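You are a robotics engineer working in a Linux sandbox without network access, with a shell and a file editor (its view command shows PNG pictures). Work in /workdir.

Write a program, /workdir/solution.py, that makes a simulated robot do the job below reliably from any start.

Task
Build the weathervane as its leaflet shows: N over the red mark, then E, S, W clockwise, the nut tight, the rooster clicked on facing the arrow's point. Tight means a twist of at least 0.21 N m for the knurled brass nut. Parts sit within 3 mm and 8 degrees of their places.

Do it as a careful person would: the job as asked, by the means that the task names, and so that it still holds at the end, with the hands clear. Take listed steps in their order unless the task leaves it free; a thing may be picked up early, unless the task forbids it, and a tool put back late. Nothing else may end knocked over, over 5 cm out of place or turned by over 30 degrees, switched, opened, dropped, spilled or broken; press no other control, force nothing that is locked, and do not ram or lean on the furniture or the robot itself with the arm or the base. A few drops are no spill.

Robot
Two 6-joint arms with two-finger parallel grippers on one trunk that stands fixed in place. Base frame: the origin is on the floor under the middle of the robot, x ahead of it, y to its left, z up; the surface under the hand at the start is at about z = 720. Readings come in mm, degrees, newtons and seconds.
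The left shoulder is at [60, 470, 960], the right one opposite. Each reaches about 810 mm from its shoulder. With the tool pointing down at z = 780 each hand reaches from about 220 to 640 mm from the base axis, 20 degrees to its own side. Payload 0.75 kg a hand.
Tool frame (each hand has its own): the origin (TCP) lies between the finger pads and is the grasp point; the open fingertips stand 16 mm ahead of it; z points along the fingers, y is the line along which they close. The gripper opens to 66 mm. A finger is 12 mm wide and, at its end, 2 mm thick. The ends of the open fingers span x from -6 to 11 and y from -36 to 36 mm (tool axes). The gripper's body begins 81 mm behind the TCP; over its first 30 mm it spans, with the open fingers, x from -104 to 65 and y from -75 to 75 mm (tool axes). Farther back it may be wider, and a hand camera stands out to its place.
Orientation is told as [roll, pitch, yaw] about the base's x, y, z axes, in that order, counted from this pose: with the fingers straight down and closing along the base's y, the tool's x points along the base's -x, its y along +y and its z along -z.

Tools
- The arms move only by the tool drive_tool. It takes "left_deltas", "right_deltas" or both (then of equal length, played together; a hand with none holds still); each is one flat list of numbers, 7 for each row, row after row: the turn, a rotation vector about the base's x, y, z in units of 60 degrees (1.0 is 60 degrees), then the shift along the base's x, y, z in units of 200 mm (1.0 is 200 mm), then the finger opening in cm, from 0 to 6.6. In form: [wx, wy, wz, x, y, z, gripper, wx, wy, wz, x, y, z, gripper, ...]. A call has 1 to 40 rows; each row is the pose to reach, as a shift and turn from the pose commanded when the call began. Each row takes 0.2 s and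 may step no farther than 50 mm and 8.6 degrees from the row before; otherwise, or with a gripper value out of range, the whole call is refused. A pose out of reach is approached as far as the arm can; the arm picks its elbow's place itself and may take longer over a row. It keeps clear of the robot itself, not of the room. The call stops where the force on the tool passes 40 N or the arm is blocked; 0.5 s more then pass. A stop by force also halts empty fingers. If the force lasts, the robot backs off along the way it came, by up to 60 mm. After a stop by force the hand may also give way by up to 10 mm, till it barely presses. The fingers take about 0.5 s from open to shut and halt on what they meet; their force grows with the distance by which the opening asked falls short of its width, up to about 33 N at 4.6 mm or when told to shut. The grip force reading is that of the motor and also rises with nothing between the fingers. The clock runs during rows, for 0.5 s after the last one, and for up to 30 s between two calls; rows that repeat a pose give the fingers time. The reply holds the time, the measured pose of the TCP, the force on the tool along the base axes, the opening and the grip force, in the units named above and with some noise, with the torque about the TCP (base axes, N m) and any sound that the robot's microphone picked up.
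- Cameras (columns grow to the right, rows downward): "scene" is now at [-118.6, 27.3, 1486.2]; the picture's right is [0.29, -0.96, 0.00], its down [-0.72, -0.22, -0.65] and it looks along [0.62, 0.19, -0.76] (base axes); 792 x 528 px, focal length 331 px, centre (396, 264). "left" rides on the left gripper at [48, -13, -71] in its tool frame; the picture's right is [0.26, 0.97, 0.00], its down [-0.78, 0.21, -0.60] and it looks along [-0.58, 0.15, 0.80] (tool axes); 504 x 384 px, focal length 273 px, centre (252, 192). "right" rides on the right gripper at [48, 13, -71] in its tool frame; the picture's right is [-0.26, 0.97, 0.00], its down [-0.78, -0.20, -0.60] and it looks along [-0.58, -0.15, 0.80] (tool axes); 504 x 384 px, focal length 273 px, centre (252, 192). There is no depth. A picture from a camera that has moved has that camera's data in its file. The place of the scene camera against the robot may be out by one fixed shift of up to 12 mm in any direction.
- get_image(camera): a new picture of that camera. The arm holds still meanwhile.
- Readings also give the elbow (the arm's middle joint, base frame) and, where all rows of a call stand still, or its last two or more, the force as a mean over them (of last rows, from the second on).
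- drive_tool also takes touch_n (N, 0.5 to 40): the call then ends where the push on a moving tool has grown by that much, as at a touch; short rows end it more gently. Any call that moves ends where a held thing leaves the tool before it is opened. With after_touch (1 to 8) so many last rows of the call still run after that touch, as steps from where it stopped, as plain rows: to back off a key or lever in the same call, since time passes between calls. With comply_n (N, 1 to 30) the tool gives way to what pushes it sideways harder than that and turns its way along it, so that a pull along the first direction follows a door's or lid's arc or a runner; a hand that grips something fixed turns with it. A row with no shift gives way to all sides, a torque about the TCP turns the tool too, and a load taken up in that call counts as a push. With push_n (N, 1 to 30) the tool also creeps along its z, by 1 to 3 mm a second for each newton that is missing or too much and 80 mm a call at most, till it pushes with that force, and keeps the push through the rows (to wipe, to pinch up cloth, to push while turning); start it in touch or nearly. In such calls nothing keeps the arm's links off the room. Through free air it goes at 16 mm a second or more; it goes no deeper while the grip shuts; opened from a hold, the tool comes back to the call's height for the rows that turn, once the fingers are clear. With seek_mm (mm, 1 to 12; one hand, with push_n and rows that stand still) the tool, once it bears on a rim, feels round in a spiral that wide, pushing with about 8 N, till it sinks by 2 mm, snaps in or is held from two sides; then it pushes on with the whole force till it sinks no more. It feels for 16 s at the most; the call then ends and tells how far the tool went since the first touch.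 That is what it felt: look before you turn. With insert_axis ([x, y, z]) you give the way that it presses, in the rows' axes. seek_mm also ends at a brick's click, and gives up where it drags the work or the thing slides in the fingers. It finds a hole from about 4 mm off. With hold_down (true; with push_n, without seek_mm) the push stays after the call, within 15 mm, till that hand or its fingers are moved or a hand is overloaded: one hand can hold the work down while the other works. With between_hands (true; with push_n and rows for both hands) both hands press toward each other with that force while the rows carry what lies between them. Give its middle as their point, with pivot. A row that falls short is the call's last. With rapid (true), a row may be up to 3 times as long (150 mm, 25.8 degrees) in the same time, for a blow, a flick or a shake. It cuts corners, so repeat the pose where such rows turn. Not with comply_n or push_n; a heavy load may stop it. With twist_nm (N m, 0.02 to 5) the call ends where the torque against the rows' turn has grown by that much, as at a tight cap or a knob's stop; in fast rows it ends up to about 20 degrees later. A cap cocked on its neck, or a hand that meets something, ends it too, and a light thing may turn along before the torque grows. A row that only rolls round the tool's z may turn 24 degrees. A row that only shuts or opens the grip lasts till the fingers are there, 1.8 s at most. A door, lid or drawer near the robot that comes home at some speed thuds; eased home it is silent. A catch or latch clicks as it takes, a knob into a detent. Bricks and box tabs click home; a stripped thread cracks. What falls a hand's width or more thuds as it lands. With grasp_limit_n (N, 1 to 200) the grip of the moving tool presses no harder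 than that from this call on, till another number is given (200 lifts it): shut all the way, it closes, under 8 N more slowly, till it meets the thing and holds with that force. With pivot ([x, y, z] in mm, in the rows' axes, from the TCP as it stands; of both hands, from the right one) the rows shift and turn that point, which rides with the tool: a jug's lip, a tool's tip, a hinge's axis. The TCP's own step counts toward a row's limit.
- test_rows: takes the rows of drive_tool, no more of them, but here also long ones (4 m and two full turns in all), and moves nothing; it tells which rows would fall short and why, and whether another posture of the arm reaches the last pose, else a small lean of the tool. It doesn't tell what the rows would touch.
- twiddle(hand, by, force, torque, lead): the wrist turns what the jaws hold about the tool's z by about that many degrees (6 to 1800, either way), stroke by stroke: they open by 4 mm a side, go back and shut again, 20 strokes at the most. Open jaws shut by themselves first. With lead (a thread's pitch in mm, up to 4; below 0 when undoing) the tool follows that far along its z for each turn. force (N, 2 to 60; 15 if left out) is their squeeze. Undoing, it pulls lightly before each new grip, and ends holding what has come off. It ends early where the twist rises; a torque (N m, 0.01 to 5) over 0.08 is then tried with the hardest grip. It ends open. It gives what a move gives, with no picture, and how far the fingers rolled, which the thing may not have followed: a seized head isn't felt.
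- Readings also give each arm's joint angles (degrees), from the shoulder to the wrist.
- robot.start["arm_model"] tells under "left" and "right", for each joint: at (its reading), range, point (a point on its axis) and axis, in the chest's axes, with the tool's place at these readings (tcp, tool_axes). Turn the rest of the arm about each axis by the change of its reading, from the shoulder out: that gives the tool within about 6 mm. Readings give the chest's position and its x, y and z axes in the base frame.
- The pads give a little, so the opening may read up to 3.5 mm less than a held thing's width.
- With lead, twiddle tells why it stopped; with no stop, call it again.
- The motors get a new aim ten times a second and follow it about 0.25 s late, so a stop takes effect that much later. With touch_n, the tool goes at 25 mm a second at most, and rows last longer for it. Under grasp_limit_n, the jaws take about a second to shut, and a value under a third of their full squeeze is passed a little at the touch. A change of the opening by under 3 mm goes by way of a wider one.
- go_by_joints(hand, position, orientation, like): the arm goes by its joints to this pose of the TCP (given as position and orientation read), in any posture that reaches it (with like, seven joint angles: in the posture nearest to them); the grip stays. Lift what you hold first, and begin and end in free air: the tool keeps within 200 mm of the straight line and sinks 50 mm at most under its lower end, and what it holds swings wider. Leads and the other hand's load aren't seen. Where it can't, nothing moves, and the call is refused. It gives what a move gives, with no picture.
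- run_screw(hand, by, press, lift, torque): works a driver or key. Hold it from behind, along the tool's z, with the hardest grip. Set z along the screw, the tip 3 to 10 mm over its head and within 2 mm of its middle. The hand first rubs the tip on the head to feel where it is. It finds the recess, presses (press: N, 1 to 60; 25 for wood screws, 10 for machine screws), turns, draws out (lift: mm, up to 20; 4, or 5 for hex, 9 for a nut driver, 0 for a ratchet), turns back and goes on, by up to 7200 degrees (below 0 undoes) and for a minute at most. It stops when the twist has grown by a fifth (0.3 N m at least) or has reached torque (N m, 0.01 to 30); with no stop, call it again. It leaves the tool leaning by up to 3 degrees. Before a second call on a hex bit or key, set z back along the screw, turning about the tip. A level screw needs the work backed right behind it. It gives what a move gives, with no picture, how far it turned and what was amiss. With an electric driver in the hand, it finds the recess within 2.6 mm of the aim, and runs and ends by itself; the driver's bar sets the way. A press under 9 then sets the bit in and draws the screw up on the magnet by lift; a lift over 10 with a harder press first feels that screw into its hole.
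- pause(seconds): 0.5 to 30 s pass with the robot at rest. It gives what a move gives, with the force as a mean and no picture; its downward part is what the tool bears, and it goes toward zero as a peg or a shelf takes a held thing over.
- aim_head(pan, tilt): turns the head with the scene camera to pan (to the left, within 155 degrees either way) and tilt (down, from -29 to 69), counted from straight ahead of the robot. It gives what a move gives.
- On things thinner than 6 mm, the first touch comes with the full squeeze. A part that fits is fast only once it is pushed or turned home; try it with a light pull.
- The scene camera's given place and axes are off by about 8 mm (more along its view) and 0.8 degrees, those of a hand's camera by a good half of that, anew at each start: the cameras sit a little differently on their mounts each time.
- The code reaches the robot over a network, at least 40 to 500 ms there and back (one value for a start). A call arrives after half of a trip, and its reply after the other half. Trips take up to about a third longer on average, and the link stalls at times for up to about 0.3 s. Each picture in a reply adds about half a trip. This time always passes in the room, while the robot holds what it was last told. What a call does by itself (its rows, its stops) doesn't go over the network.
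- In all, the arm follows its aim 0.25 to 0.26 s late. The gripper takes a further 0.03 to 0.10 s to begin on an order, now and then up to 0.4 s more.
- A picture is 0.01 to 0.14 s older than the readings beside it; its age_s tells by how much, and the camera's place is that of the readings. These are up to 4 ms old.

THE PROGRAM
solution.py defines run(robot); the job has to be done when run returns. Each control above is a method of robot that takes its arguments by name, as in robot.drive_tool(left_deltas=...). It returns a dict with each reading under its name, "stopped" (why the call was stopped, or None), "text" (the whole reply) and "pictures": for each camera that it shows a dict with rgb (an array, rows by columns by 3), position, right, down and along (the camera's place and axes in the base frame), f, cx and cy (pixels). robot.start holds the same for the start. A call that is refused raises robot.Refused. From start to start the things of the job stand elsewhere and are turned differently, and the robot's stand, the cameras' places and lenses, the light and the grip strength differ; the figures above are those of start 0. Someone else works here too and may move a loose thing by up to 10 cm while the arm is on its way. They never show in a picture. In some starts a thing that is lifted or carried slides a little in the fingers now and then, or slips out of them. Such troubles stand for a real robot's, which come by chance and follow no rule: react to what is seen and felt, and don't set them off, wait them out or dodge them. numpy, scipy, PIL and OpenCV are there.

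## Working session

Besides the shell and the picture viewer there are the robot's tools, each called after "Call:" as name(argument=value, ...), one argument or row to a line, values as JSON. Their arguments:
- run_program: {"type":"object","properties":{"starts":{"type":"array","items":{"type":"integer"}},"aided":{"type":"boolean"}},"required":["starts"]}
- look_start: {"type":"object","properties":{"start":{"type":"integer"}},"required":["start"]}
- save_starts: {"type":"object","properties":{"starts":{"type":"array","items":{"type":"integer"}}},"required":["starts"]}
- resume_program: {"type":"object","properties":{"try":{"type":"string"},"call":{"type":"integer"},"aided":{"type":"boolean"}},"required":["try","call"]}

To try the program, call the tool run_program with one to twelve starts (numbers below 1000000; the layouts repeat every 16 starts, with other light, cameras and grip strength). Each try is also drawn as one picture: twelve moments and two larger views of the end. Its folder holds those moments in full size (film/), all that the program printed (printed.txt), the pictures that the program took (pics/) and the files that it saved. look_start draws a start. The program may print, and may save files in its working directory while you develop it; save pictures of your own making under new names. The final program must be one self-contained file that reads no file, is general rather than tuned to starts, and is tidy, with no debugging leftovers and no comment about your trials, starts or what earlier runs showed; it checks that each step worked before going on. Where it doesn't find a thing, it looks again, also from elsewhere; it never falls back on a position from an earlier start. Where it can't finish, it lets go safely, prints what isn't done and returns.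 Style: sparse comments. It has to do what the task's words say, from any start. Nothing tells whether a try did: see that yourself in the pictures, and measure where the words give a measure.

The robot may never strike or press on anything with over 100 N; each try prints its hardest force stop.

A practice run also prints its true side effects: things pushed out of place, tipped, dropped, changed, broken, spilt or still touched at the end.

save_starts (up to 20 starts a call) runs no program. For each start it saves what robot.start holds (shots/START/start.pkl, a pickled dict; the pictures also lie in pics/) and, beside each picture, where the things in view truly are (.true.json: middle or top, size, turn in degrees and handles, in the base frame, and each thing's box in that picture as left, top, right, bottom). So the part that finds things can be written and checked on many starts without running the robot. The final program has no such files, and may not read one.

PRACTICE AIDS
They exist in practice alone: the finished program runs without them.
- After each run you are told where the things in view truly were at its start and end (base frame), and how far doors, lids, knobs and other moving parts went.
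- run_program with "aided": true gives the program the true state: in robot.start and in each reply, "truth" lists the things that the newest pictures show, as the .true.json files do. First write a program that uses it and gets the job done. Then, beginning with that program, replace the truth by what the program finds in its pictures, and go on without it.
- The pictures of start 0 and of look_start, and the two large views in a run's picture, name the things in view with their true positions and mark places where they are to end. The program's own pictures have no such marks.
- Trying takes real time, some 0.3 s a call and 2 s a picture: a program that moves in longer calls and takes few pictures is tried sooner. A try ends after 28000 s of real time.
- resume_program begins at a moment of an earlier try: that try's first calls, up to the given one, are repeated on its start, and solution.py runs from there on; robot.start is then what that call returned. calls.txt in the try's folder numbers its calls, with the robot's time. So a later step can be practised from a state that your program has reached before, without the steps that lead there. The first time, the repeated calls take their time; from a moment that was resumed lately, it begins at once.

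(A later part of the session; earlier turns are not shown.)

```bash
cd /workdir/dev; cat p0_head.py p1_geom.py p2_models.py
```

```text
import math
from functools import cache
from itertools import islice, product

import cv2
import numpy as np
from scipy.sparse.csgraph import dijkstra
from scipy.spatial import cKDTree
from scipy.spatial.transform import Rotation

DEG = np.pi / 180
UP = np.array([0.0, 0.0, 1.0])


def unit(v):
    v = np.asarray(v, float)
    return v / (np.linalg.norm(v, axis=-1, keepdims=True) + 1e-12)


def wrap(angle, period=360.0):
    return (angle + period / 2) % period - period / 2


def rot(v):
    return cv2.Rodrigues(np.asarray(v, float))[0]


def rotvec(R):
    return Rotation.from_matrix(R[:3, :3]).as_rotvec()


def frame(p=(0, 0, 0), R=None):
    T = np.eye(4)
    T[:3, 3] = p
    if R is not None:
        T[:3, :3] = R
    return T


def shift(x, y, z):
    return frame((x, y, z))


def rx(angle):
    c, s = math.cos(angle * DEG), math.sin(angle * DEG)
    return np.array([[1, 0, 0, 0], [0, c, -s, 0], [0, s, c, 0], [0, 0, 0, 1]])


def ry(angle):
    c, s = math.cos(angle * DEG), math.sin(angle * DEG)
    return np.array([[c, 0, s, 0], [0, 1, 0, 0], [-s, 0, c, 0], [0, 0, 0, 1]])


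def rz(angle):
    c, s = math.cos(angle * DEG), math.sin(angle * DEG)
    return np.array([[c, -s, 0, 0], [s, c, 0, 0], [0, 0, 1, 0], [0, 0, 0, 1]])


def inv(T):
    return frame(-T[:3, :3].T @ T[:3, 3], T[:3, :3].T)


def apply(T, points):
    return np.asarray(points, float) @ T[:3, :3].T + T[:3, 3]


def twist(d):
    return frame(d[:3], rot(d[3:]))


def untwist(T):
    return np.r_[T[:3, 3], rotvec(T)]


def apart(a, b):
    """Distance (mm) and angle (degrees) between two poses."""
    cosine = ((a[:3, :3] * b[:3, :3]).sum() - 1) / 2
    return np.linalg.norm(a[:3, 3] - b[:3, 3]), math.degrees(math.acos(min(1, max(-1, cosine))))


def blend(a, b, count):
    turn, way = rotvec(inv(a) @ b), b[:3, 3] - a[:3, 3]
    return [frame(a[:3, 3] + way * t, a[:3, :3] @ rot(turn * t)) for t in np.arange(1, count + 1) / count]


def adjoint(T):
    """Carries a small motion (shift, turn) from the frame T into its parent."""
    R, A = T[:3, :3], np.zeros((6, 6))
    A[:3, :3] = A[3:, 3:] = R
    x, y, z = T[:3, 3]
    A[:3, 3:] = np.array([[0, -z, y], [z, 0, -x], [-y, x, 0]]) @ R
    return A


def heading(T):
    return np.degrees(np.arctan2(T[1, 0] - T[0, 1], T[0, 0] + T[1, 1]))


def lean(T):
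    return np.degrees(np.arccos(np.clip(T[2, 2], -1, 1)))


def spread(xy, z, tilt, yaw):
    return np.diag(np.array([xy, xy, z, tilt * DEG, tilt * DEG, yaw * DEG]) ** 2)


# ---------------------------------------------------------------- shapes

def ring(radius, z, n=24):
    a = (np.arange(n) + 0.5) * 2 * np.pi / n
    return np.c_[radius * np.cos(a), radius * np.sin(a), np.full(n, float(z))]


def rect(wx, wy, z, x=0.0, y=0.0):
    return np.array([[x + i * wx / 2, y + j * wy / 2, z] for i, j in ((1, 1), (-1, 1), (-1, -1), (1, -1))])


def box(wx, wy, z0, z1, x=0.0, y=0.0):
    return np.array([rect(wx, wy, z0, x, y), rect(wx, wy, z1, x, y)])


def lathe(*profile, n=24):
    return np.array([ring(r, z, n) for r, z in profile])


def plate(outline, thickness):
    return np.array([[(x, y, z) for x, z in outline] for y in (-thickness / 2, thickness / 2)], float)


def stroke(a, b, width, thickness):
    a, b = np.array(a, float), np.array(b, float)
    side = unit(b - a)[::-1] * (-width / 2, width / 2)
    return plate([a - side, b - side, b + side, a + side], thickness)


def oval(x, z, wx, wz, n=20):
    return ring(0.5, 0, n)[:, :2] * (wx, wz) + (x, z)


def facets(rings):
    """Face planes and edges of the convex solid that is spanned by a stack of rings."""
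    k, n = rings.shape[:2]
    after = np.roll(rings, -1, 1)
    side = np.cross(after[1:] - rings[:-1], rings[1:] - after[:-1]).reshape(-1, 3)
    caps = np.cross(rings[[0, -1]], after[[0, -1]]).sum(1)
    normals = unit(np.r_[caps[:1], side, caps[1:]])
    middles = np.r_[[rings[0].mean(0)], (rings[:-1] + after[1:]).reshape(-1, 3) / 2, [rings[-1].mean(0)]]
    normals *= np.sign(((middles - rings.mean((0, 1))) * normals).sum(1))[:, None]
    face = np.r_[np.zeros(n, int), 1 + np.arange(len(side)), np.full(n, len(side) + 1)].reshape(k + 1, n)
    starts = np.r_[rings.reshape(-1, 3), rings[:-1].reshape(-1, 3)]
    ends = np.r_[after.reshape(-1, 3), rings[1:].reshape(-1, 3)]
    one = np.r_[face[:-1].ravel(), face[1:-1].ravel()]
    two = np.r_[face[1:].ravel(), np.roll(face[1:-1], 1, 1).ravel()]
    return np.c_[normals, (normals * middles).sum(1)], np.stack([starts, ends, normals[one], normals[two]], 1)


def skin(solids, step):
    """Points all over the surfaces of boxes and wedges."""
    points = []
    for (a, b, c, d), (e, f, g, h) in np.asarray(solids, float):
        for p, q, r, s in ((a, b, c, d), (e, f, g, h), (a, b, f, e), (b, c, g, f), (c, d, h, g), (d, a, e, h)):
            u, v = (np.linspace(0, 1, int(np.linalg.norm(sides, axis=1).max() / step) + 2)[:, None]
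                    for sides in ([q - p, r - s], [s - p, r - q]))
            points.append(((p + u * (q - p)) * (1 - v[:, None]) + (s + u * (r - s)) * v[:, None]).reshape(-1, 3))
    return np.unique(np.concatenate(points).round(2), axis=0)


class Shape:
    """Convex solids plus outlines drawn on them, with points sampled along all edges."""

    def __init__(self, solids, marks=(), step=1.5):
        self.solids = [np.asarray(s, float) for s in solids]
        parts = [facets(s) for s in self.solids]
        self.planes = [p for p, _ in parts]
        self.middles = np.array([s.mean((0, 1)) for s in self.solids])
        self.radii = np.array([np.linalg.norm(s - m, axis=2).max() for s, m in zip(self.solids, self.middles)])
        self.corners = np.concatenate([s.reshape(-1, 3) for s in self.solids])
        self.low, self.high = self.corners.min(0), self.corners.max(0)
        self.middle, self.radius = (self.low + self.high) / 2, np.linalg.norm(self.high - self.low) / 2
        groups = [e for _, e in parts]
        for line, normal in marks:
            normals = np.tile(normal, (len(line), 1))
            groups.append(np.stack([line, np.roll(line, -1, 0), normals, normals], 1))
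        self.edges = np.concatenate(groups)
        a, b, n1, n2 = self.edges.transpose(1, 0, 2)
        length = np.linalg.norm(b - a, axis=1)
        count = np.maximum(1, np.round(length / step)).astype(int)
        edge = np.repeat(np.arange(len(a)), count)
        part = np.concatenate([(np.arange(c) + 0.5) / c for c in count])
        points, n1, n2 = a[edge] + part[:, None] * (b - a)[edge], n1[edge], n2[edge]
        bend = (n1 * n2).sum(1)[:, None]
        drawn = np.repeat(np.arange(len(groups)), [len(g) for g in groups])[edge] >= len(parts)
        under1 = self.contains(points + 0.3 * unit(n1 * bend - n2) + 0.1 * n1)
        under2 = self.contains(points + 0.3 * unit(n2 * bend - n1) + 0.1 * n2)
        meets = self.contains(points + 0.15 * (n1 + n2))
        keep = (drawn | ~(under1 | under2) | (meets & ~(under1 & under2))) & (length[edge] > 0.2)
        self.edge, self.part = edge[keep], part[keep]
        self.points, self.n1, self.n2 = points[keep], n1[keep], n2[keep]
        self.along = ((b - a) / count[:, None])[self.edge]
        self.sharp = (drawn | (bend[:, 0] < 0.8))[keep]

    def contains(self, points, margin=0.0):
        inside = np.zeros(len(points), bool)
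        for planes, middle, radius in zip(self.planes, self.middles, self.radii):
            near = np.flatnonzero(((points - middle) ** 2).sum(1) < (radius + margin) ** 2)
            inside[near] |= (points[near] @ planes[:, :3].T - planes[:, 3] < margin).all(1)
        return inside

    def gap(self, points, limit):
        """How far the points stay outside the shape, up to the limit."""
        points = points[((points > self.low - limit) & (points < self.high + limit)).all(1)]
        if len(points):
            near = ((points[:, None] - self.middles) ** 2).sum(2) < (self.radii + limit) ** 2
            for k in np.flatnonzero(near.any(0)):
                limit = min(limit, (points[near[:, k]] @ self.planes[k][:, :3].T - self.planes[k][:, 3]).max(1).min())
        return limit

    def hides(self, eye, points, margin):
        """Which of the points lie behind a solid (grown by margin) as seen from the eye."""
        ray = points - eye
        far = np.linalg.norm(ray, axis=1)
        ray = ray / far[:, None]
        offset = self.middles - eye
        ahead = ray @ offset.T
        near = (offset ** 2).sum(1) - ahead ** 2 < (self.radii + max(margin, 0)) ** 2
        hidden = np.zeros(len(points), bool)
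        for k in np.flatnonzero(near.any(0)):
            i = np.flatnonzero(near[:, k] & ~hidden)
            planes = self.planes[k]
            rate = ray[i] @ planes[:, :3].T
            t = (planes[:, 3] + margin - planes[:, :3] @ eye) / np.where(np.abs(rate) < 1e-9, 1e-9, rate)
            enter = np.where(rate <= -1e-9, t, 0).max(1, initial=0)
            leave = np.where(rate > -1e-9, t, np.inf).min(1)
            hidden[i] = enter < np.minimum(leave, far[i] - max(margin, 0))
        return hidden

    def outline(self, eye):
        """Indices of the edge points that show from the eye, and which of them are contour."""
        view = eye - self.points
        front1, front2 = (view * self.n1).sum(1) > 0, (view * self.n2).sum(1) > 0
        i = np.flatnonzero((front1 != front2) | (front1 & self.sharp))
        i = i[~self.hides(eye, self.points[i], -0.12)]
        return i, (front1 != front2)[i]


# ---------------------------------------------------------------- the kit, the gripper

TABLE = 720.0
BOARD_TOP = 9.0
ROD_TOP, LEDGE = 205.0, 165.8
SLOT_RADIUS = 66.1
HOLDERS = [(130, -97), (200, -97), (130, -35), (200, -35)]
LETTERS = "NESW"


def ball(radius, height, hole):
    a = np.linspace(-1, 1, 7) * np.arcsin(height / 2 / radius)
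    return Shape([lathe(*zip(radius * np.cos(a), height / 2 + radius * np.sin(a)))],
                 [(ring(hole, height), UP), (ring(hole, 0), -UP)])


def letter(*lines, overlap=0.0):
    solids = [box(12, 4.7, 0, 13.3), box(27.8, 4.7, 13.3, 16.7)]
    for line in lines:
        for a, b in zip(np.array(line[:-1], float), np.array(line[1:], float)):
            solids.append(stroke(a - overlap * unit(b - a), b + overlap * unit(b - a), 4.7, 4.7))
    return Shape(solids, step=1.0)


def holed(solids, hole, height):
    return Shape(solids, [(hole + (0, 0, height), UP), (hole, -UP)])


def make_shapes():
    square = rect(9.2, 9.2, 0)
    quarters = [rz(90 * k) for k in range(4)]
    shapes = {
        "board": Shape([box(540, 280, 0, BOARD_TOP)] + [box(27.9, 15.8, BOARD_TOP, 21, x, y) for x, y in HOLDERS], step=3),
        "base": Shape([[rect(112, 112, 0), rect(114.2, 114.2, 1.2), rect(114.2, 114.2, 18.8), rect(112, 112, 20)], box(7.7, 7.7, 20, LEDGE),
                       lathe((2.85, LEDGE), (2.85, 180), n=12), lathe((2.4, 180), (2.4, 203), (0.9, ROD_TOP), n=12)],
                      [(np.array([(-26.2, -31.7, 20), (26.2, -31.7, 20), (0, -53.9, 20)]), UP)], 2.0),
        "cupola": holed([box(55.8, 55.8, 0, 52)], square, 52),
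        "roof": holed([[rect(72, 72, 0), rect(72, 72, 2.9), rect(21.8, 21.8, 21.2)], box(21.8, 21.8, 21.2, 34)], square, 34),
        "large ball": ball(17.9, 28, 5.65),
        "small ball": ball(13.3, 20, 5.65),
        "nut": holed([lathe((8.5, 0), (8.5, 2.3), n=12), lathe((13.7, 2.3), (13.7, 14))], ring(3.1, 0, 12), 14),
        "cross": Shape([box(23.6, 23.6, 0, 16)]
                       + [apply(q, s) for q in quarters for s in (box(43.6, 4.8, 3.2, 8, 33.6), box(21.7, 13.6, 0, 16, SLOT_RADIUS))],
                       [(square + (0, 0, 16), UP), (square, -UP)] + [(apply(q, rect(13.1, 5.9, 16, SLOT_RADIUS)), UP) for q in quarters]),
        "N": letter([(-11.05, 16), (-11.05, 50)], [(11.05, 16), (11.05, 50)], [(-11.1, 48.8), (11.1, 18.5)]),
        "E": letter([(-9.8, 16), (-9.8, 50.3)], [(-9.8, 48), (11.4, 48)], [(-9.8, 33.2), (7.4, 33.2)], [(-9.8, 18.3), (11.4, 18.3)]),
        "S": letter([(10.7, 43.9), (4.3, 48.1), (-4.5, 48.1), (-10.2, 43.4), (-9.8, 37.6), (-4, 34.4), (5.2, 32.8), (10.4, 29),
                     (10.7, 23.2), (5, 19.2), (-3.9, 19.1), (-10, 23.2)], overlap=0.8),
        "W": letter([(-16.3, 49.6), (-8, 17.8), (0, 41.6), (8, 17.8), (16.3, 49.6)]),
        "arrow": Shape([lathe((8.85, 0), (8.85, 22.5)), lathe((2.6, 22.5), (2.6, 32), (1, 34), n=12), box(127, 4.7, 16.2, 21.1, 0.8),
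                        plate([(64.3, 6.1), (93.9, 18.7), (64.3, 31.3)], 4.6)]
                       + [plate([(-93.6, 18.7 + s), (-85, 18.7), (-59.1, 18.7), (-69, 18.7 + s)], 2.6) for s in (-12.7, 12.7)]),
        "rooster": Shape([lathe((7.85, 0), (7.85, 15), (4.3, 19.5), n=16), plate([(-4.2, 19.5), (4.2, 19.5), (6.2, 32), (-6.2, 32)], 5.9),
                          plate(oval(0, 45.3, 51.7, 33.3), 5.9), plate(oval(-3, 46.2, 29.7, 15.6), 6.7),
                          plate([(10, 57), (18.4, 79), (28.7, 76), (28.7, 58.5), (24.6, 42)], 5.9),
                          plate(oval(24.8, 80.7, 13.9, 13.9, 12), 5.9), plate(oval(31.9, 71.4, 5.5, 11, 10), 4.6),
                          plate([(30, 83.3), (39, 80.3), (30, 78.5)], 4)]
                         + [plate(oval(23.8 + 6.25 * i, 90.6 - 2 * abs(i), 6.2, 11.7, 10), 4.6) for i in (-1, 0, 1)]
                         + [plate(feather, 4.4) for feather in (
                             [(-16.6, 57.7), (-18.8, 76.2), (-24.6, 87.3), (-32.9, 91.7), (-31.9, 76), (-28, 50)],
                             [(-36.1, 79.8), (-45.1, 79.8), (-39.8, 68), (-27, 52), (-27, 70)],
                             [(-43.1, 68.9), (-51.5, 65.9), (-44.8, 58.8), (-27, 49), (-28, 60)],
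                             [(-46.5, 57.6), (-51.6, 52), (-42.9, 47.2), (-24, 45.7), (-28, 54)])]),
    }
    return shapes


def finger_solid(side, *sections):
    return [[(a, side * inner, z), (b, side * inner, z), (b, side * outer, z), (a, side * outer, z)]
            for a, b, inner, outer, z in sections]


SHAPES = make_shapes()
ROD = Shape(SHAPES["base"].solids[1:], step=1.0)
TIP, KNEE = (8.9, -1.1, 0.16, 1.7, 16), (19.6, -20.2, 5.44, 25.7, -38)
WINDOWS = {side: np.array([(2.7, 1.92 * side, -2), (9.9, 5.44 * side, -38), (-10.2, 5.44 * side, -38)]) for side in (-1, 1)}
FINGERS = {side: Shape([finger_solid(side, TIP, KNEE)], step=8) for side in (-1, 1)}
KNUCKLES = {side: Shape([finger_solid(side, KNEE, (29, -29, 6.5, 32, -52)),
                         finger_solid(side, (29, -29, 6.5, 32, -52), (29, -29, 8, 38, -82))], step=8) for side in (-1, 1)}
HOUSING = Shape([box(68, 152, -125, -81), box(76, 80, -235, -125), box(78, 54, -160, -100, -69)], step=20)
CAMERA_CASE = {side: box(36, 28, -100, -62, 50, -13 * side) for side in (-1, 1)}
FINGER_SKIN = {side: np.r_[skin(FINGERS[side].solids, 3.5), skin(KNUCKLES[side].solids, 7)] for side in (-1, 1)}
BODY_SKIN = {side: skin(HOUSING.solids + [CAMERA_CASE[side]], 10) for side in (-1, 1)}
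LIMB = Shape([box(330, 70, -35, 35, 150)], step=40)
LIMB_SKIN = skin(LIMB.solids, 25)
TRUNK_PLATE = Shape([box(400, 1400, 600, 835, -25)], step=200)
CLUTTER = Shape([box(2400, 600, 0, 330, 0, 620), box(600, 1400, 0, 700, -790, 620)], step=400)
```

```bash
cd /workdir/dev; cat p3_vision.py p4_belief.py p5_arm.py
```

```text
# ---------------------------------------------------------------- edge fitting

BINS = 8


def camera_pose(picture):
    u, _, vt = np.linalg.svd(np.c_[picture["right"], picture["down"], picture["along"]])
    return frame(picture["position"], u @ vt)


class View:
    """One picture with the gradient maps that the fitting needs."""

    def __init__(self, picture):
        self.rgb = np.ascontiguousarray(picture["rgb"])
        self.f = float(picture["f"])
        self.centre = np.array([picture["cx"], picture["cy"]]) - 0.5
        self.size = np.array(self.rgb.shape[1::-1])
        self.told = camera_pose(picture)
        self.smooth = cv2.GaussianBlur(self.rgb.astype(np.float32), (0, 0), 0.7)
        gain = 140 / (cv2.GaussianBlur(self.smooth.mean(2), (0, 0), 2.5)[..., None] + 40)
        self.gx = cv2.Scharr(self.smooth, -1, 1, 0) * gain / 32
        self.gy = cv2.Scharr(self.smooth, -1, 0, 1) * gain / 32
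        self.maps = {}

    def project(self, points):
        return points[..., :2] / np.maximum(points[..., 2:], 1.0) * self.f + self.centre

    def rays(self, pixels):
        flat = (np.asarray(pixels, float) - self.centre) / self.f
        return np.concatenate([flat, np.ones_like(flat[..., :1])], -1)

    def holds(self, pixels, border=3):
        return ((pixels > border) & (pixels < self.size - 1 - border)).all(-1)

    def sample(self, image, pixels):
        pixels = pixels.astype(np.float32)
        return cv2.remap(image, pixels[..., 0], pixels[..., 1], cv2.INTER_LINEAR, borderMode=cv2.BORDER_REPLICATE)

    def response(self, reach):
        """For each edge direction, how clearly such an edge runs within reach of each pixel."""
        if reach not in self.maps:
            xx, yy, xy = ((a * b).sum(2) for a, b in ((self.gx, self.gx), (self.gy, self.gy), (self.gx, self.gy)))
            total = xx + yy + 60
            disc = cv2.getStructuringElement(cv2.MORPH_ELLIPSE, (2 * reach - 1, 2 * reach - 1))
            maps = []
            for a in np.arange(BINS) * 2 * np.pi / BINS:
                agree = np.maximum(0, ((xx - yy) * float(np.cos(a)) + xy * float(2 * np.sin(a))) / total) ** 2
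                maps.append(cv2.GaussianBlur(cv2.dilate(agree, disc), (0, 0), 0.5 * reach + 0.2))
            maps = np.array(maps)
            self.maps[reach] = maps - 0.5 * np.roll(maps, BINS // 2, 0)
        return self.maps[reach]

    def crossings(self, pixels, normals, reach, keep=3):
        """The clearest edges along each normal: their offsets and their weights."""
        steps = np.arange(-reach - 1, reach + 1.1, 0.5)
        tangents = normals[:, ::-1] * (-1, 1)
        line = pixels[:, None] + steps[:, None] * normals[:, None]
        gx, gy = (sum(self.sample(g, line + k * tangents[:, None]) for k in (-1.2, 0, 1.2)) / 3
                  for g in (self.gx, self.gy))
        nx, ny = normals.T[:, :, None, None]
        power = ((gx * nx + gy * ny) ** 2).sum(2) - 2 * ((gy * nx - gx * ny) ** 2).sum(2)
        s = np.sqrt(np.maximum(power, 0)).astype(np.float32)
        rival = cv2.dilate(s, np.ones((1, 13), np.uint8))[:, 1:-1]
        before, here, after = s[:, :-2], s[:, 1:-1], s[:, 2:]
        weight = (here > before) * (here >= after) * here ** 2 / (here ** 2 + 20) * np.sqrt(here / (rival + 1e-6))
        offset = steps[1:-1] + 0.25 * (before - after) / np.minimum(before - 2 * here + after, -1e-6)
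        best = np.argsort(-weight, 1)[:, :keep]
        weight = np.take_along_axis(weight, best, 1)
        return np.where(weight > 0, np.take_along_axis(offset, best, 1), 0), weight


class Trace:
    """The edge points of a shape that show in a view; pose and covers are in the camera's frame."""

    def __init__(self, view, shape, pose, covers=(), most=400):
        self.view = view
        i, contour = shape.outline(inv(pose)[:3, 3])
        points = apply(pose, shape.points[i])
        length = np.linalg.norm(view.project(apply(pose, shape.points[i] + shape.along[i])) - view.project(points), axis=1)
        weight = np.minimum(length, 12) * np.where(contour, 1.0, 0.6)
        shows = (points[:, 2] > 25) & view.holds(view.project(points))
        for other, where, margin in covers:
            if shows.any():
                back = inv(where)
                shows[shows] = ~other.hides(back[:3, 3], apply(back, points[shows]), margin)
        self.length = weight[shows].sum()
        self.share = self.length / (weight.sum() + 1e-9)
        i, weight = i[shows], weight[shows]
        if len(i) > most:
            picks = np.searchsorted(np.cumsum(weight), (np.arange(most) + 0.5) * self.length / most)
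            picks, weight = np.unique(picks, return_counts=True)
            i = i[picks]
        self.index, self.points, self.along = i, shape.points[i], shape.along[i]
        self.weight = weight / (weight.sum() + 1e-9)

    def at(self, pose):
        """Pixels, edge normals, and the pixels' rates under a small motion in the shape's frame."""
        points = apply(pose, self.points)
        pixels = self.view.project(points)
        normals = unit(self.view.project(apply(pose, self.points + 0.1 * self.along)) - pixels)[:, ::-1] * (1, -1)
        depth = np.maximum(points[:, 2], 1.0)[:, None, None]
        rate = (pose[:2, :3] - points[:, :2, None] / depth * pose[2, :3]) * self.view.f / depth
        return pixels, normals, np.concatenate([rate, np.cross(self.points[:, None], rate)], 2)

    def agreement(self, pixels, normals, reach, every=1):
        maps = self.view.response(reach)
        bins = np.round(np.arctan2(normals[::every, 1], normals[::every, 0]) / np.pi * BINS).astype(int) % BINS
        at = np.clip(np.round(pixels).astype(int), 0, self.view.size - 1)
        return maps[bins, at[..., 1], at[..., 0]] @ self.weight[::every] / self.weight[::every].sum()


class Fit:
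    """A measured pose, the information in it, and the share of the edges that were found."""

    def __init__(self, pose, information, score, merit, trace):
        self.pose, self.information, self.score, self.merit, self.trace = pose, information, score, merit, trace


def polish(trace, prior, root, z, reaches):
    """Pulls the edge points onto the picture's edges; the pose is prior @ twist(root @ z)."""
    trust = trace.weight * np.clip(trace.length / 12, 3, 60) / 0.5 ** 2
    for reach, widths in reaches:
        pixels, normals, rate = trace.at(prior @ twist(root @ z))
        J = np.einsum("ni,nij->nj", normals, rate)
        A = J @ root
        offsets, weights = trace.view.crossings(pixels, normals, reach)
        step = np.zeros(6)
        for width in widths:
            like = weights * np.exp(-0.5 * ((offsets - (A @ step)[:, None]) / width) ** 2)
            belief = like / (like.sum(1, keepdims=True) + 0.15) * trust[:, None] / max(1, width) ** 2
            step = np.linalg.solve(A.T * belief.sum(1) @ A + np.eye(6), A.T @ (belief * offsets).sum(1) - z)
        z = z + step
    score = (weights * np.exp(-0.5 * (offsets - (A @ step)[:, None]) ** 2)).max(1) @ trace.weight
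    merit = score * np.clip(trace.length / 5, 10, 80) - 0.5 * z @ z
    return z, Fit(prior @ twist(root @ z), J.T * belief.sum(1) @ J, score, merit, trace)


def measure(view, shape, prior, covariance, covers=()):
    """The pose near the prior at which the shape's edges fit the view best, or None if it doesn't show."""
    trace = Trace(view, shape, prior, covers, 240)
    if trace.length < 25:
        return None
    values, vectors = np.linalg.eigh(covariance)
    root = vectors * np.sqrt(np.maximum(values, 1e-12))
    pixels, normals, rate = trace.at(prior)
    flow = rate @ root
    doubt = np.sqrt((flow ** 2).sum((1, 2)) @ trace.weight)
    starts = np.zeros((1, 6))
    if doubt > 1.5:
        rng = np.random.default_rng(0)
        cloud = rng.normal(size=(int(np.clip(25 * doubt ** 2, 400, 4000)), 6)) * 1.3
        metric = np.einsum("n,nij,nik->jk", trace.weight, flow, flow)
        for reach in (4, 4, 2, 2, 1) if doubt > 5 else (2, 2, 1):
            moved = pixels[::2] + np.tensordot(cloud, flow[::2], (1, 2))
            value = 60 * trace.agreement(moved, normals, reach, 2) - 0.5 * (cloud ** 2).sum(1)
            leaders = []
            for _ in range(16):
                leaders.append(cloud[value.argmax()])
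                apart = cloud - leaders[-1]
                value[((apart @ metric) * apart).sum(1) < (reach + 0.5) ** 2] = -1e9
            jitter = np.linalg.cholesky(np.linalg.inv(metric / (0.55 * reach) ** 2 + 4 * np.eye(6)))
            cloud = np.r_[leaders, np.repeat(leaders, 40, 0) + rng.normal(size=(640, 6)) @ jitter.T]
        starts = np.r_[starts, leaders[:4]]
    z, _ = max((polish(trace, prior, root, z, [(4, (2, 1.4, 1)), (2, (1, 0.8))]) for z in starts),
               key=lambda found: found[1].merit)
    trace = Trace(view, shape, prior @ twist(root @ z), covers)
    if trace.length < 25:
        return None
    return polish(trace, prior, root, z, [(3, (1.2, 1, 0.8)), (2, (0.8, 0.7, 0.7))])[1]


# ---------------------------------------------------------------- kinematics

SIDES = {"left": 1, "right": -1}
LOW = np.array([-170.0, -100, 22, -170, -100, -170])
HIGH = np.array([170.0, 68, 170, 170, 120, 170])
UPPER, FOREARM, HAND = (59.55, 0, 300), 300.0, 199.75
FLANGE = shift(HAND, 0, 0) @ ry(90)
AXES = (2, 1, 1, 0, 1, 0)


def links(q):
    """The frame behind each joint, and the tool's, seen from the shoulder."""
    frames = [rz(q[0])]
    for step in (ry(q[1]), shift(*UPPER) @ ry(q[2] - 90), shift(FOREARM, 0, 0) @ rx(q[3]), ry(q[4]), rx(q[5]), FLANGE):
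        frames.append(frames[-1] @ step)
    return frames


def joint_rates(frames):
    axes = np.array([T[:3, k] for T, k in zip(frames, AXES)])
    return np.r_[np.cross([T[:3, 3] for T in frames[:6]], axes).T, axes.T] * DEG


def joints_for(tools):
    """Elbow-up joint angles for tool poses seen from the shoulder; NaN where out of reach."""
    x, y, z = np.moveaxis(tools[..., :3, 3] - HAND * tools[..., :3, 2], -1, 0)
    upper, slant = np.hypot(UPPER[0], UPPER[2]), np.arctan2(UPPER[0], UPPER[2])
    cosine = (x * x + y * y + z * z - upper ** 2 - FOREARM ** 2) / (2 * upper * FOREARM)
    bend, turn = np.arccos(np.where(np.abs(cosine) < 1, cosine, np.nan)), np.arctan2(y, x)
    lift = np.arctan2(np.hypot(x, y), z) - np.arctan2(FOREARM * np.sin(bend), upper + FOREARM * cosine)
    c, s, up, out = (v[..., None] for v in (np.cos(turn), np.sin(turn), np.cos(lift + bend), np.sin(lift + bend)))
    X, Y, Z = np.moveaxis(tools[..., :3, :3], -2, 0)
    radial, across = c * X + s * Y, c * Y - s * X
    ahead, above = out * radial + up * Z, out * Z - up * radial
    wrist = np.arctan2(across[..., 2], -above[..., 2]), np.arccos(np.clip(ahead[..., 2], -1, 1)), np.arctan2(ahead[..., 1], -ahead[..., 0])
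    return np.degrees(np.stack([turn, lift - slant, bend + slant, *wrist], -1))


def strain(q):
    """How awkward postures are: stretched out, near the wrist's dead point or near a limit."""
    over = np.maximum(((-999, -999, 45, -110, 35, -125) - q) / (1, 1, 15, 40, 12, 25), (q - (999, 999, 145, 110, 105, 125)) / (1, 1, 15, 40, 10, 25))
    return np.nan_to_num((np.maximum(over, 0) ** 2).sum(-1), nan=np.inf)


def pointing(bearing, tilt=0.0, roll=0.0):
    """Fingers down, then tilted toward the bearing."""
    return rz(bearing) @ ry(-tilt) @ rz(roll) @ ry(180)


def backed(tool, distance):
    return tool @ shift(0, 0, -distance)


def raised(pose, height):
    return shift(0, 0, height) @ pose


# ---------------------------------------------------------------- what is known, and how well

class Belief:
    """A Kalman filter over the errors of the arms, of the cameras and of all the parts' poses."""

    def __init__(self):
        self.nodes = []
        self.covariance = np.zeros((0, 0))

    def add(self, node, covariance):
        n = len(self.covariance)
        self.covariance = np.pad(self.covariance, (0, 6))
        self.covariance[n:, n:] = covariance
        self.nodes.append(node)
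        return slice(n, n + 6)

    def between(self, viewer, node):
        """The node's pose in the viewer's frame, and its rates under the state's errors."""
        pose = node.pose()
        if viewer is None:
            return pose, adjoint(inv(pose)) @ node.rates()
        return inv(viewer.pose()) @ pose, adjoint(inv(pose)) @ (node.rates() - viewer.rates())

    def predict(self, viewer, node):
        pose, H = self.between(viewer, node)
        return pose, H @ self.covariance @ H.T + 1e-9 * np.eye(6)

    def absorb(self, H, information, pull):
        across = self.covariance @ H.T
        gain = across @ np.linalg.inv(np.eye(len(H)) + information @ H @ across)
        self.covariance = self.covariance - gain @ information @ across.T
        self.covariance = (self.covariance + self.covariance.T) / 2
        step = gain @ pull
        for node in self.nodes:
            node.correct(step[node.slot])

    def observe(self, viewer, node, fit, noise):
        """Takes in a fit that was made with this belief as its prior."""
        pose, H = self.between(viewer, node)
        prior = H @ self.covariance @ H.T + 1e-9 * np.eye(6)
        offset = untwist(inv(pose) @ fit.pose)
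        soften = np.linalg.inv(np.eye(6) + fit.information @ noise)
        self.absorb(H, soften @ fit.information, soften @ (fit.information @ offset + np.linalg.solve(prior, offset)))

    def expect(self, viewer, node, pose, covariance):
        """Takes in that the node stands at this pose in the viewer's frame."""
        now, H = self.between(viewer, node)
        information = np.linalg.inv(covariance)
        self.absorb(H, information, information @ untwist(inv(now) @ pose))


class Node:
    """A frame whose pose in its parent (None: the room) is uncertain."""

    def __init__(self, belief, parent, local, covariance):
        self.belief, self.parent, self.local = belief, parent, local
        self.slot = belief.add(self, covariance)

    def pose(self):
        return self.local if self.parent is None else self.parent.pose() @ self.local

    def own_rates(self):
        return adjoint(self.pose())

    def rates(self):
        J = np.zeros((6, len(self.belief.covariance))) if self.parent is None else self.parent.rates()
        J[:, self.slot] = self.own_rates()
        return J

    def correct(self, step):
        self.local = self.local @ twist(step)

    def loosen(self, covariance):
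        self.belief.covariance[self.slot, self.slot] += covariance

    def fade(self, kept, covariance):
        self.belief.covariance[self.slot] *= kept
        self.belief.covariance[:, self.slot] *= kept
        self.loosen((1 - kept ** 2) * covariance)

    def put(self, parent, local, covariance):
        self.parent, self.local = parent, local
        self.fade(0.0, covariance)

    def attach(self, parent):
        self.local, H = self.belief.between(parent, self)
        self.parent = parent
        P = self.belief.covariance
        P[self.slot] = H @ P
        P[:, self.slot] = P @ H.T

    def rides(self, other):
        return self.parent is other or (self.parent is not None and self.parent.rides(other))


class Joints(Node):
    """An arm's six joints, whose readings are off by fixed angles."""

    def __init__(self, belief, parent):
        super().__init__(belief, parent, np.eye(4), np.diag(np.array([0.7, 0.7, 0.7, 2.0, 2.0, 2.0]) ** 2))
        self.offsets = np.zeros(6)
        self.read(np.zeros(6))

    def read(self, q):
        self.q = q
        self.frames = links(q + self.offsets)
        self.local = self.frames[-1]

    def own_rates(self):
        return adjoint(self.parent.pose()) @ joint_rates(self.frames)

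    def correct(self, step):
        self.offsets = self.offsets + step
        self.read(self.q)


# ---------------------------------------------------------------- one arm

OPEN = 66.0
FLEX = spread(0.45, 0.45, 0.12, 0.12)
FRICTION = np.array([0.17, 1.1, 0.42, 0.13, 0.22, 0.2])
SOFTNESS = np.array([0.0, 0.2, 0.09, 0.4, 0.2, 0.0])
MASSES = ((1, 0.79, (20, 0, 207)), (2, 0.32, (105, 0, 0)), (3, 0.41, (-50, 0, 0)), (4, 0.12, (46, 0, 0)), (5, 0.6, (100, 0, 10)))


def sag(q):
    """How far the arm's own weight bends each joint, in degrees."""
    frames = links(q)
    rates, torque = joint_rates(frames) / DEG, np.zeros(6)
    for link, mass, centre in MASSES:
        x, y, _ = apply(frames[link], centre)
        torque[:link + 1] -= (mass * 9.81e-3 * (rates[2] + rates[3] * y - rates[4] * x))[:link + 1]
    return SOFTNESS * torque


class Arm:
    def __init__(self, rig, side):
        self.rig, self.side, self.sign = rig, side, SIDES[side]
        self.mirror = np.array([-1, 1, 1, -1, 1, -1]) if side == "left" else np.ones(6)
        self.origin = shift(60, 470 * self.sign, 960)
        start = rig.robot.start
        self.mount = inv(self.told(start)) @ camera_pose(start["pictures"][side])
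        self.stand = Node(rig.belief, rig.trunk, self.origin, spread(3, 2, 0.3, 0.1))
        self.joints = Joints(rig.belief, self.stand)
        self.flange = Node(rig.belief, self.joints, np.eye(4), spread(0.6, 0.6, 0.2, 0.2))
        self.tool = Node(rig.belief, self.flange, np.eye(4), FLEX)
        self.camera = Node(rig.belief, self.tool, self.mount, spread(2.6, 3.6, 0.45, 0.45))
        self.home = np.array([-20.0 * self.sign, -25, 100, 0, 85, -20.0 * self.sign])
        self.asked = self.opening = OPEN
        self.way, self.bias, self.band = np.zeros(6), np.zeros(6), FRICTION.copy()
        self.aim = self.wanted = self.held = None
        self.note(start)

    def told(self, reply):
        roll, pitch, yaw = reply[self.side + "_orientation"]
        return shift(*reply[self.side + "_position"]) @ rz(yaw) @ ry(pitch) @ rx(roll) @ ry(180)

    def note(self, reply):
        self.reply, self.opening = reply, reply[self.side + "_opening"]
        self.note_pose(self.told(reply), np.delete(reply[self.side + "_joint angles"], 2) * self.mirror, 0.05)

    def note_pose(self, told, q, doubt):
        """Joint angles from the tool's pose, which is read more finely than they are."""
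        weights = np.array([1, 1, 1, 1500, 1500, 1500]) / 0.05
        guess = q
        for _ in range(2):
            frames = links(q)
            A = adjoint(inv(frames[-1])) @ joint_rates(frames) * weights[:, None]
            miss = untwist(inv(self.origin @ frames[-1]) @ told) * weights
            q = q + np.linalg.solve(A.T @ A + np.eye(6) / doubt ** 2, A.T @ miss + (guess - q) / doubt ** 2)
        self.tool.fade(np.exp(-np.linalg.norm(q - self.joints.q) / 25), FLEX)
        self.joints.read(q)

    @property
    def q(self):
        return self.joints.q

    def frames(self, q):
        """Where the links and the tool truly are at these readings."""
        stand = self.stand.pose()
        frames = [stand @ T for T in links(q + self.joints.offsets)]
        return frames[:6] + [frames[6] @ self.flange.local @ self.tool.local]

    def solve(self, tools):
        """The joint readings at which the tool truly has these poses; NaN where out of reach."""
        q = joints_for(inv(self.stand.pose()) @ np.asarray(tools) @ inv(self.flange.local @ self.tool.local)) - self.joints.offsets
        return np.where(((q > LOW) & (q < HIGH)).all(-1, keepdims=True), q, np.nan)

    def line(self, poses, step):
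        """Joint angles along straight lines through the poses, or None if the arm can't keep to them."""
        tools = [poses[0]]
        for a, b in zip(poses, poses[1:]):
            distance, angle = apart(a, b)
            tools += blend(a, b, int(max(distance / step, angle / 4)) + 1)
        path = self.solve(tools)
        return path if (np.abs(np.diff(path, axis=0)) < 8 + step).all() else None

    def skin(self, frames, opening):
        fingers = [FINGER_SKIN[s] + (0, s * opening / 2, 0) for s in (-1, 1)]
        return np.r_[apply(frames[6], np.concatenate(fingers + [BODY_SKIN[self.sign]])), apply(frames[2], LIMB_SKIN)]

    def solids(self, q=None):
        frames = self.frames(self.q if q is None else q)
        fingers = [(shapes[s], frames[6] @ shift(0, s * self.opening / 2, 0)) for shapes in (FINGERS, KNUCKLES) for s in (-1, 1)]
        return fingers + [(HOUSING, frames[6]), (LIMB, frames[2])]

    def anchor(self):
        """Commands the present pose outright, so that the commanded pose is known again."""
        self.aim = self.origin @ links(self.q - sag(self.q))[-1]
        angles = Rotation.from_matrix((self.aim @ ry(180))[:3, :3]).as_euler("xyz", degrees=True)
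        self.way[:], self.bias[:], self.wanted = 0, 0, self.q
        self.rig.call("go_by_joints", hand=self.side, position=self.aim[:3, 3].tolist(), orientation=angles.tolist(),
                      like=[float(a) for a in self.reply[self.side + "_joint angles"]])

    def send(self, aims, **options):
        for k in range(0, len(aims), 40):
            rows = [np.r_[rotvec(T @ inv(self.aim)) / DEG / 60, (T - self.aim)[:3, 3] / 200, self.asked / 10] for T in aims[k:k + 40]]
            reply = self.rig.call("drive_tool", **{self.side + "_deltas": np.ravel(rows).tolist()}, **options)
            self.aim = aims[k + len(rows) - 1]
            if reply["stopped"]:
                self.anchor()
                return False
        return True

    def follow(self, path, free=True, **options):
        """Drives through joint angles, commanding beyond them by each joint's sag and friction."""
        aims, q = [self.aim], self.q if free else self.wanted
        for goal in path:
            self.way = np.clip(self.way + (goal - q) / 0.06, -1, 1)
            self.bias *= np.exp(-np.linalg.norm(goal - q) / 60)
            aim = self.origin @ links(goal - sag(goal) - self.bias + self.band * self.way)[-1]
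            distance, angle = apart(aims[-1], aim)
            aims += blend(aims[-1], aim, int(max(distance / 48, angle / 8.3)) + 1)
            q = goal
        self.wanted = q
        if not self.send(aims[1:] + aims[-1:], **options):
            return False
        if free:
            miss = np.clip(self.q - q, -0.6, 0.6)
            self.bias += 0.5 * miss
            self.band = np.clip(self.band - 0.12 * miss * self.way, 0.7 * FRICTION, 1.4 * FRICTION)
        return True

    def swing(self, waypoints):
        path = [self.q]
        for q in waypoints:
            tools = [links(p)[-1] for p in np.linspace(path[-1], q, 7)]
            count = 6 * max(max(d / 32, a / 7) for d, a in map(apart, tools, tools[1:]))
            path += [*np.linspace(path[-1], q, int(max(count, np.abs(q - path[-1]).max() / 9)) + 2)[1:], q]
        return self.follow(path[1:-1])

    def slide(self, *poses, step=8.0, free=True):
        path = self.line([self.frames(self.q if free else self.wanted)[6], *poses], step)
        return path is not None and self.follow(path[1:], free)

    def settle(self, tool, point=(0, 0, 0), level=0.4, upright=1.5, tries=5):
        """Brings a point of the tool's frame to its place, mainly by the joints that stick least."""
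        tolerance = np.array([level, level, upright, 1.0 * DEG, 1.0 * DEG, 1.0 * DEG])
        effort = np.array([1.0, 0.12, 0.2, 0.5, 1.0, 1.0])
        for _ in range(tries):
            frames = self.frames(self.q)
            here = apply(frames[6], point)
            miss = np.r_[apply(tool, point) - here, rotvec(tool @ inv(frames[6]))] / tolerance
            if max(np.hypot(*miss[:2]), np.abs(miss[2:]).max()) < 1:
                return True
            A, ease = adjoint(shift(*-here)) @ joint_rates(frames) / tolerance[:, None], effort
            for _ in range(3):
                step = ease * np.linalg.solve((A * ease).T @ (A * ease) + 0.35 * np.eye(6), (A * ease).T @ miss)
                ease = np.where((step * self.way < 0) & (FRICTION > 0.4), 0.3 * effort, ease)
            step[1:3] *= np.abs(step[1:3]) > np.where(step * self.way < 0, 0.15, 0.03)[1:3]
            if np.abs(step).max() > 12 or not self.follow([self.q + step]):
                break
        return False

    def press(self, force, **options):
        """Lets the robot push the tool straight down by feel; rows that stand still keep it at that."""
        rows = [0, 0, 0, 0, 0, 0, self.asked / 10] * 2
        reply = self.rig.call("drive_tool", **{self.side + "_deltas": rows}, push_n=force, insert_axis=[0, 0, -1], **options)
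        self.anchor()
        return reply

    def relax(self):
        """Stops pushing: commands the pose at which the arm now stands."""
        self.way[:] = 0
        self.follow([self.q])

    def grip(self, opening):
        self.asked = float(np.clip(opening, 0, OPEN))
        self.send([self.aim] * 2)
```

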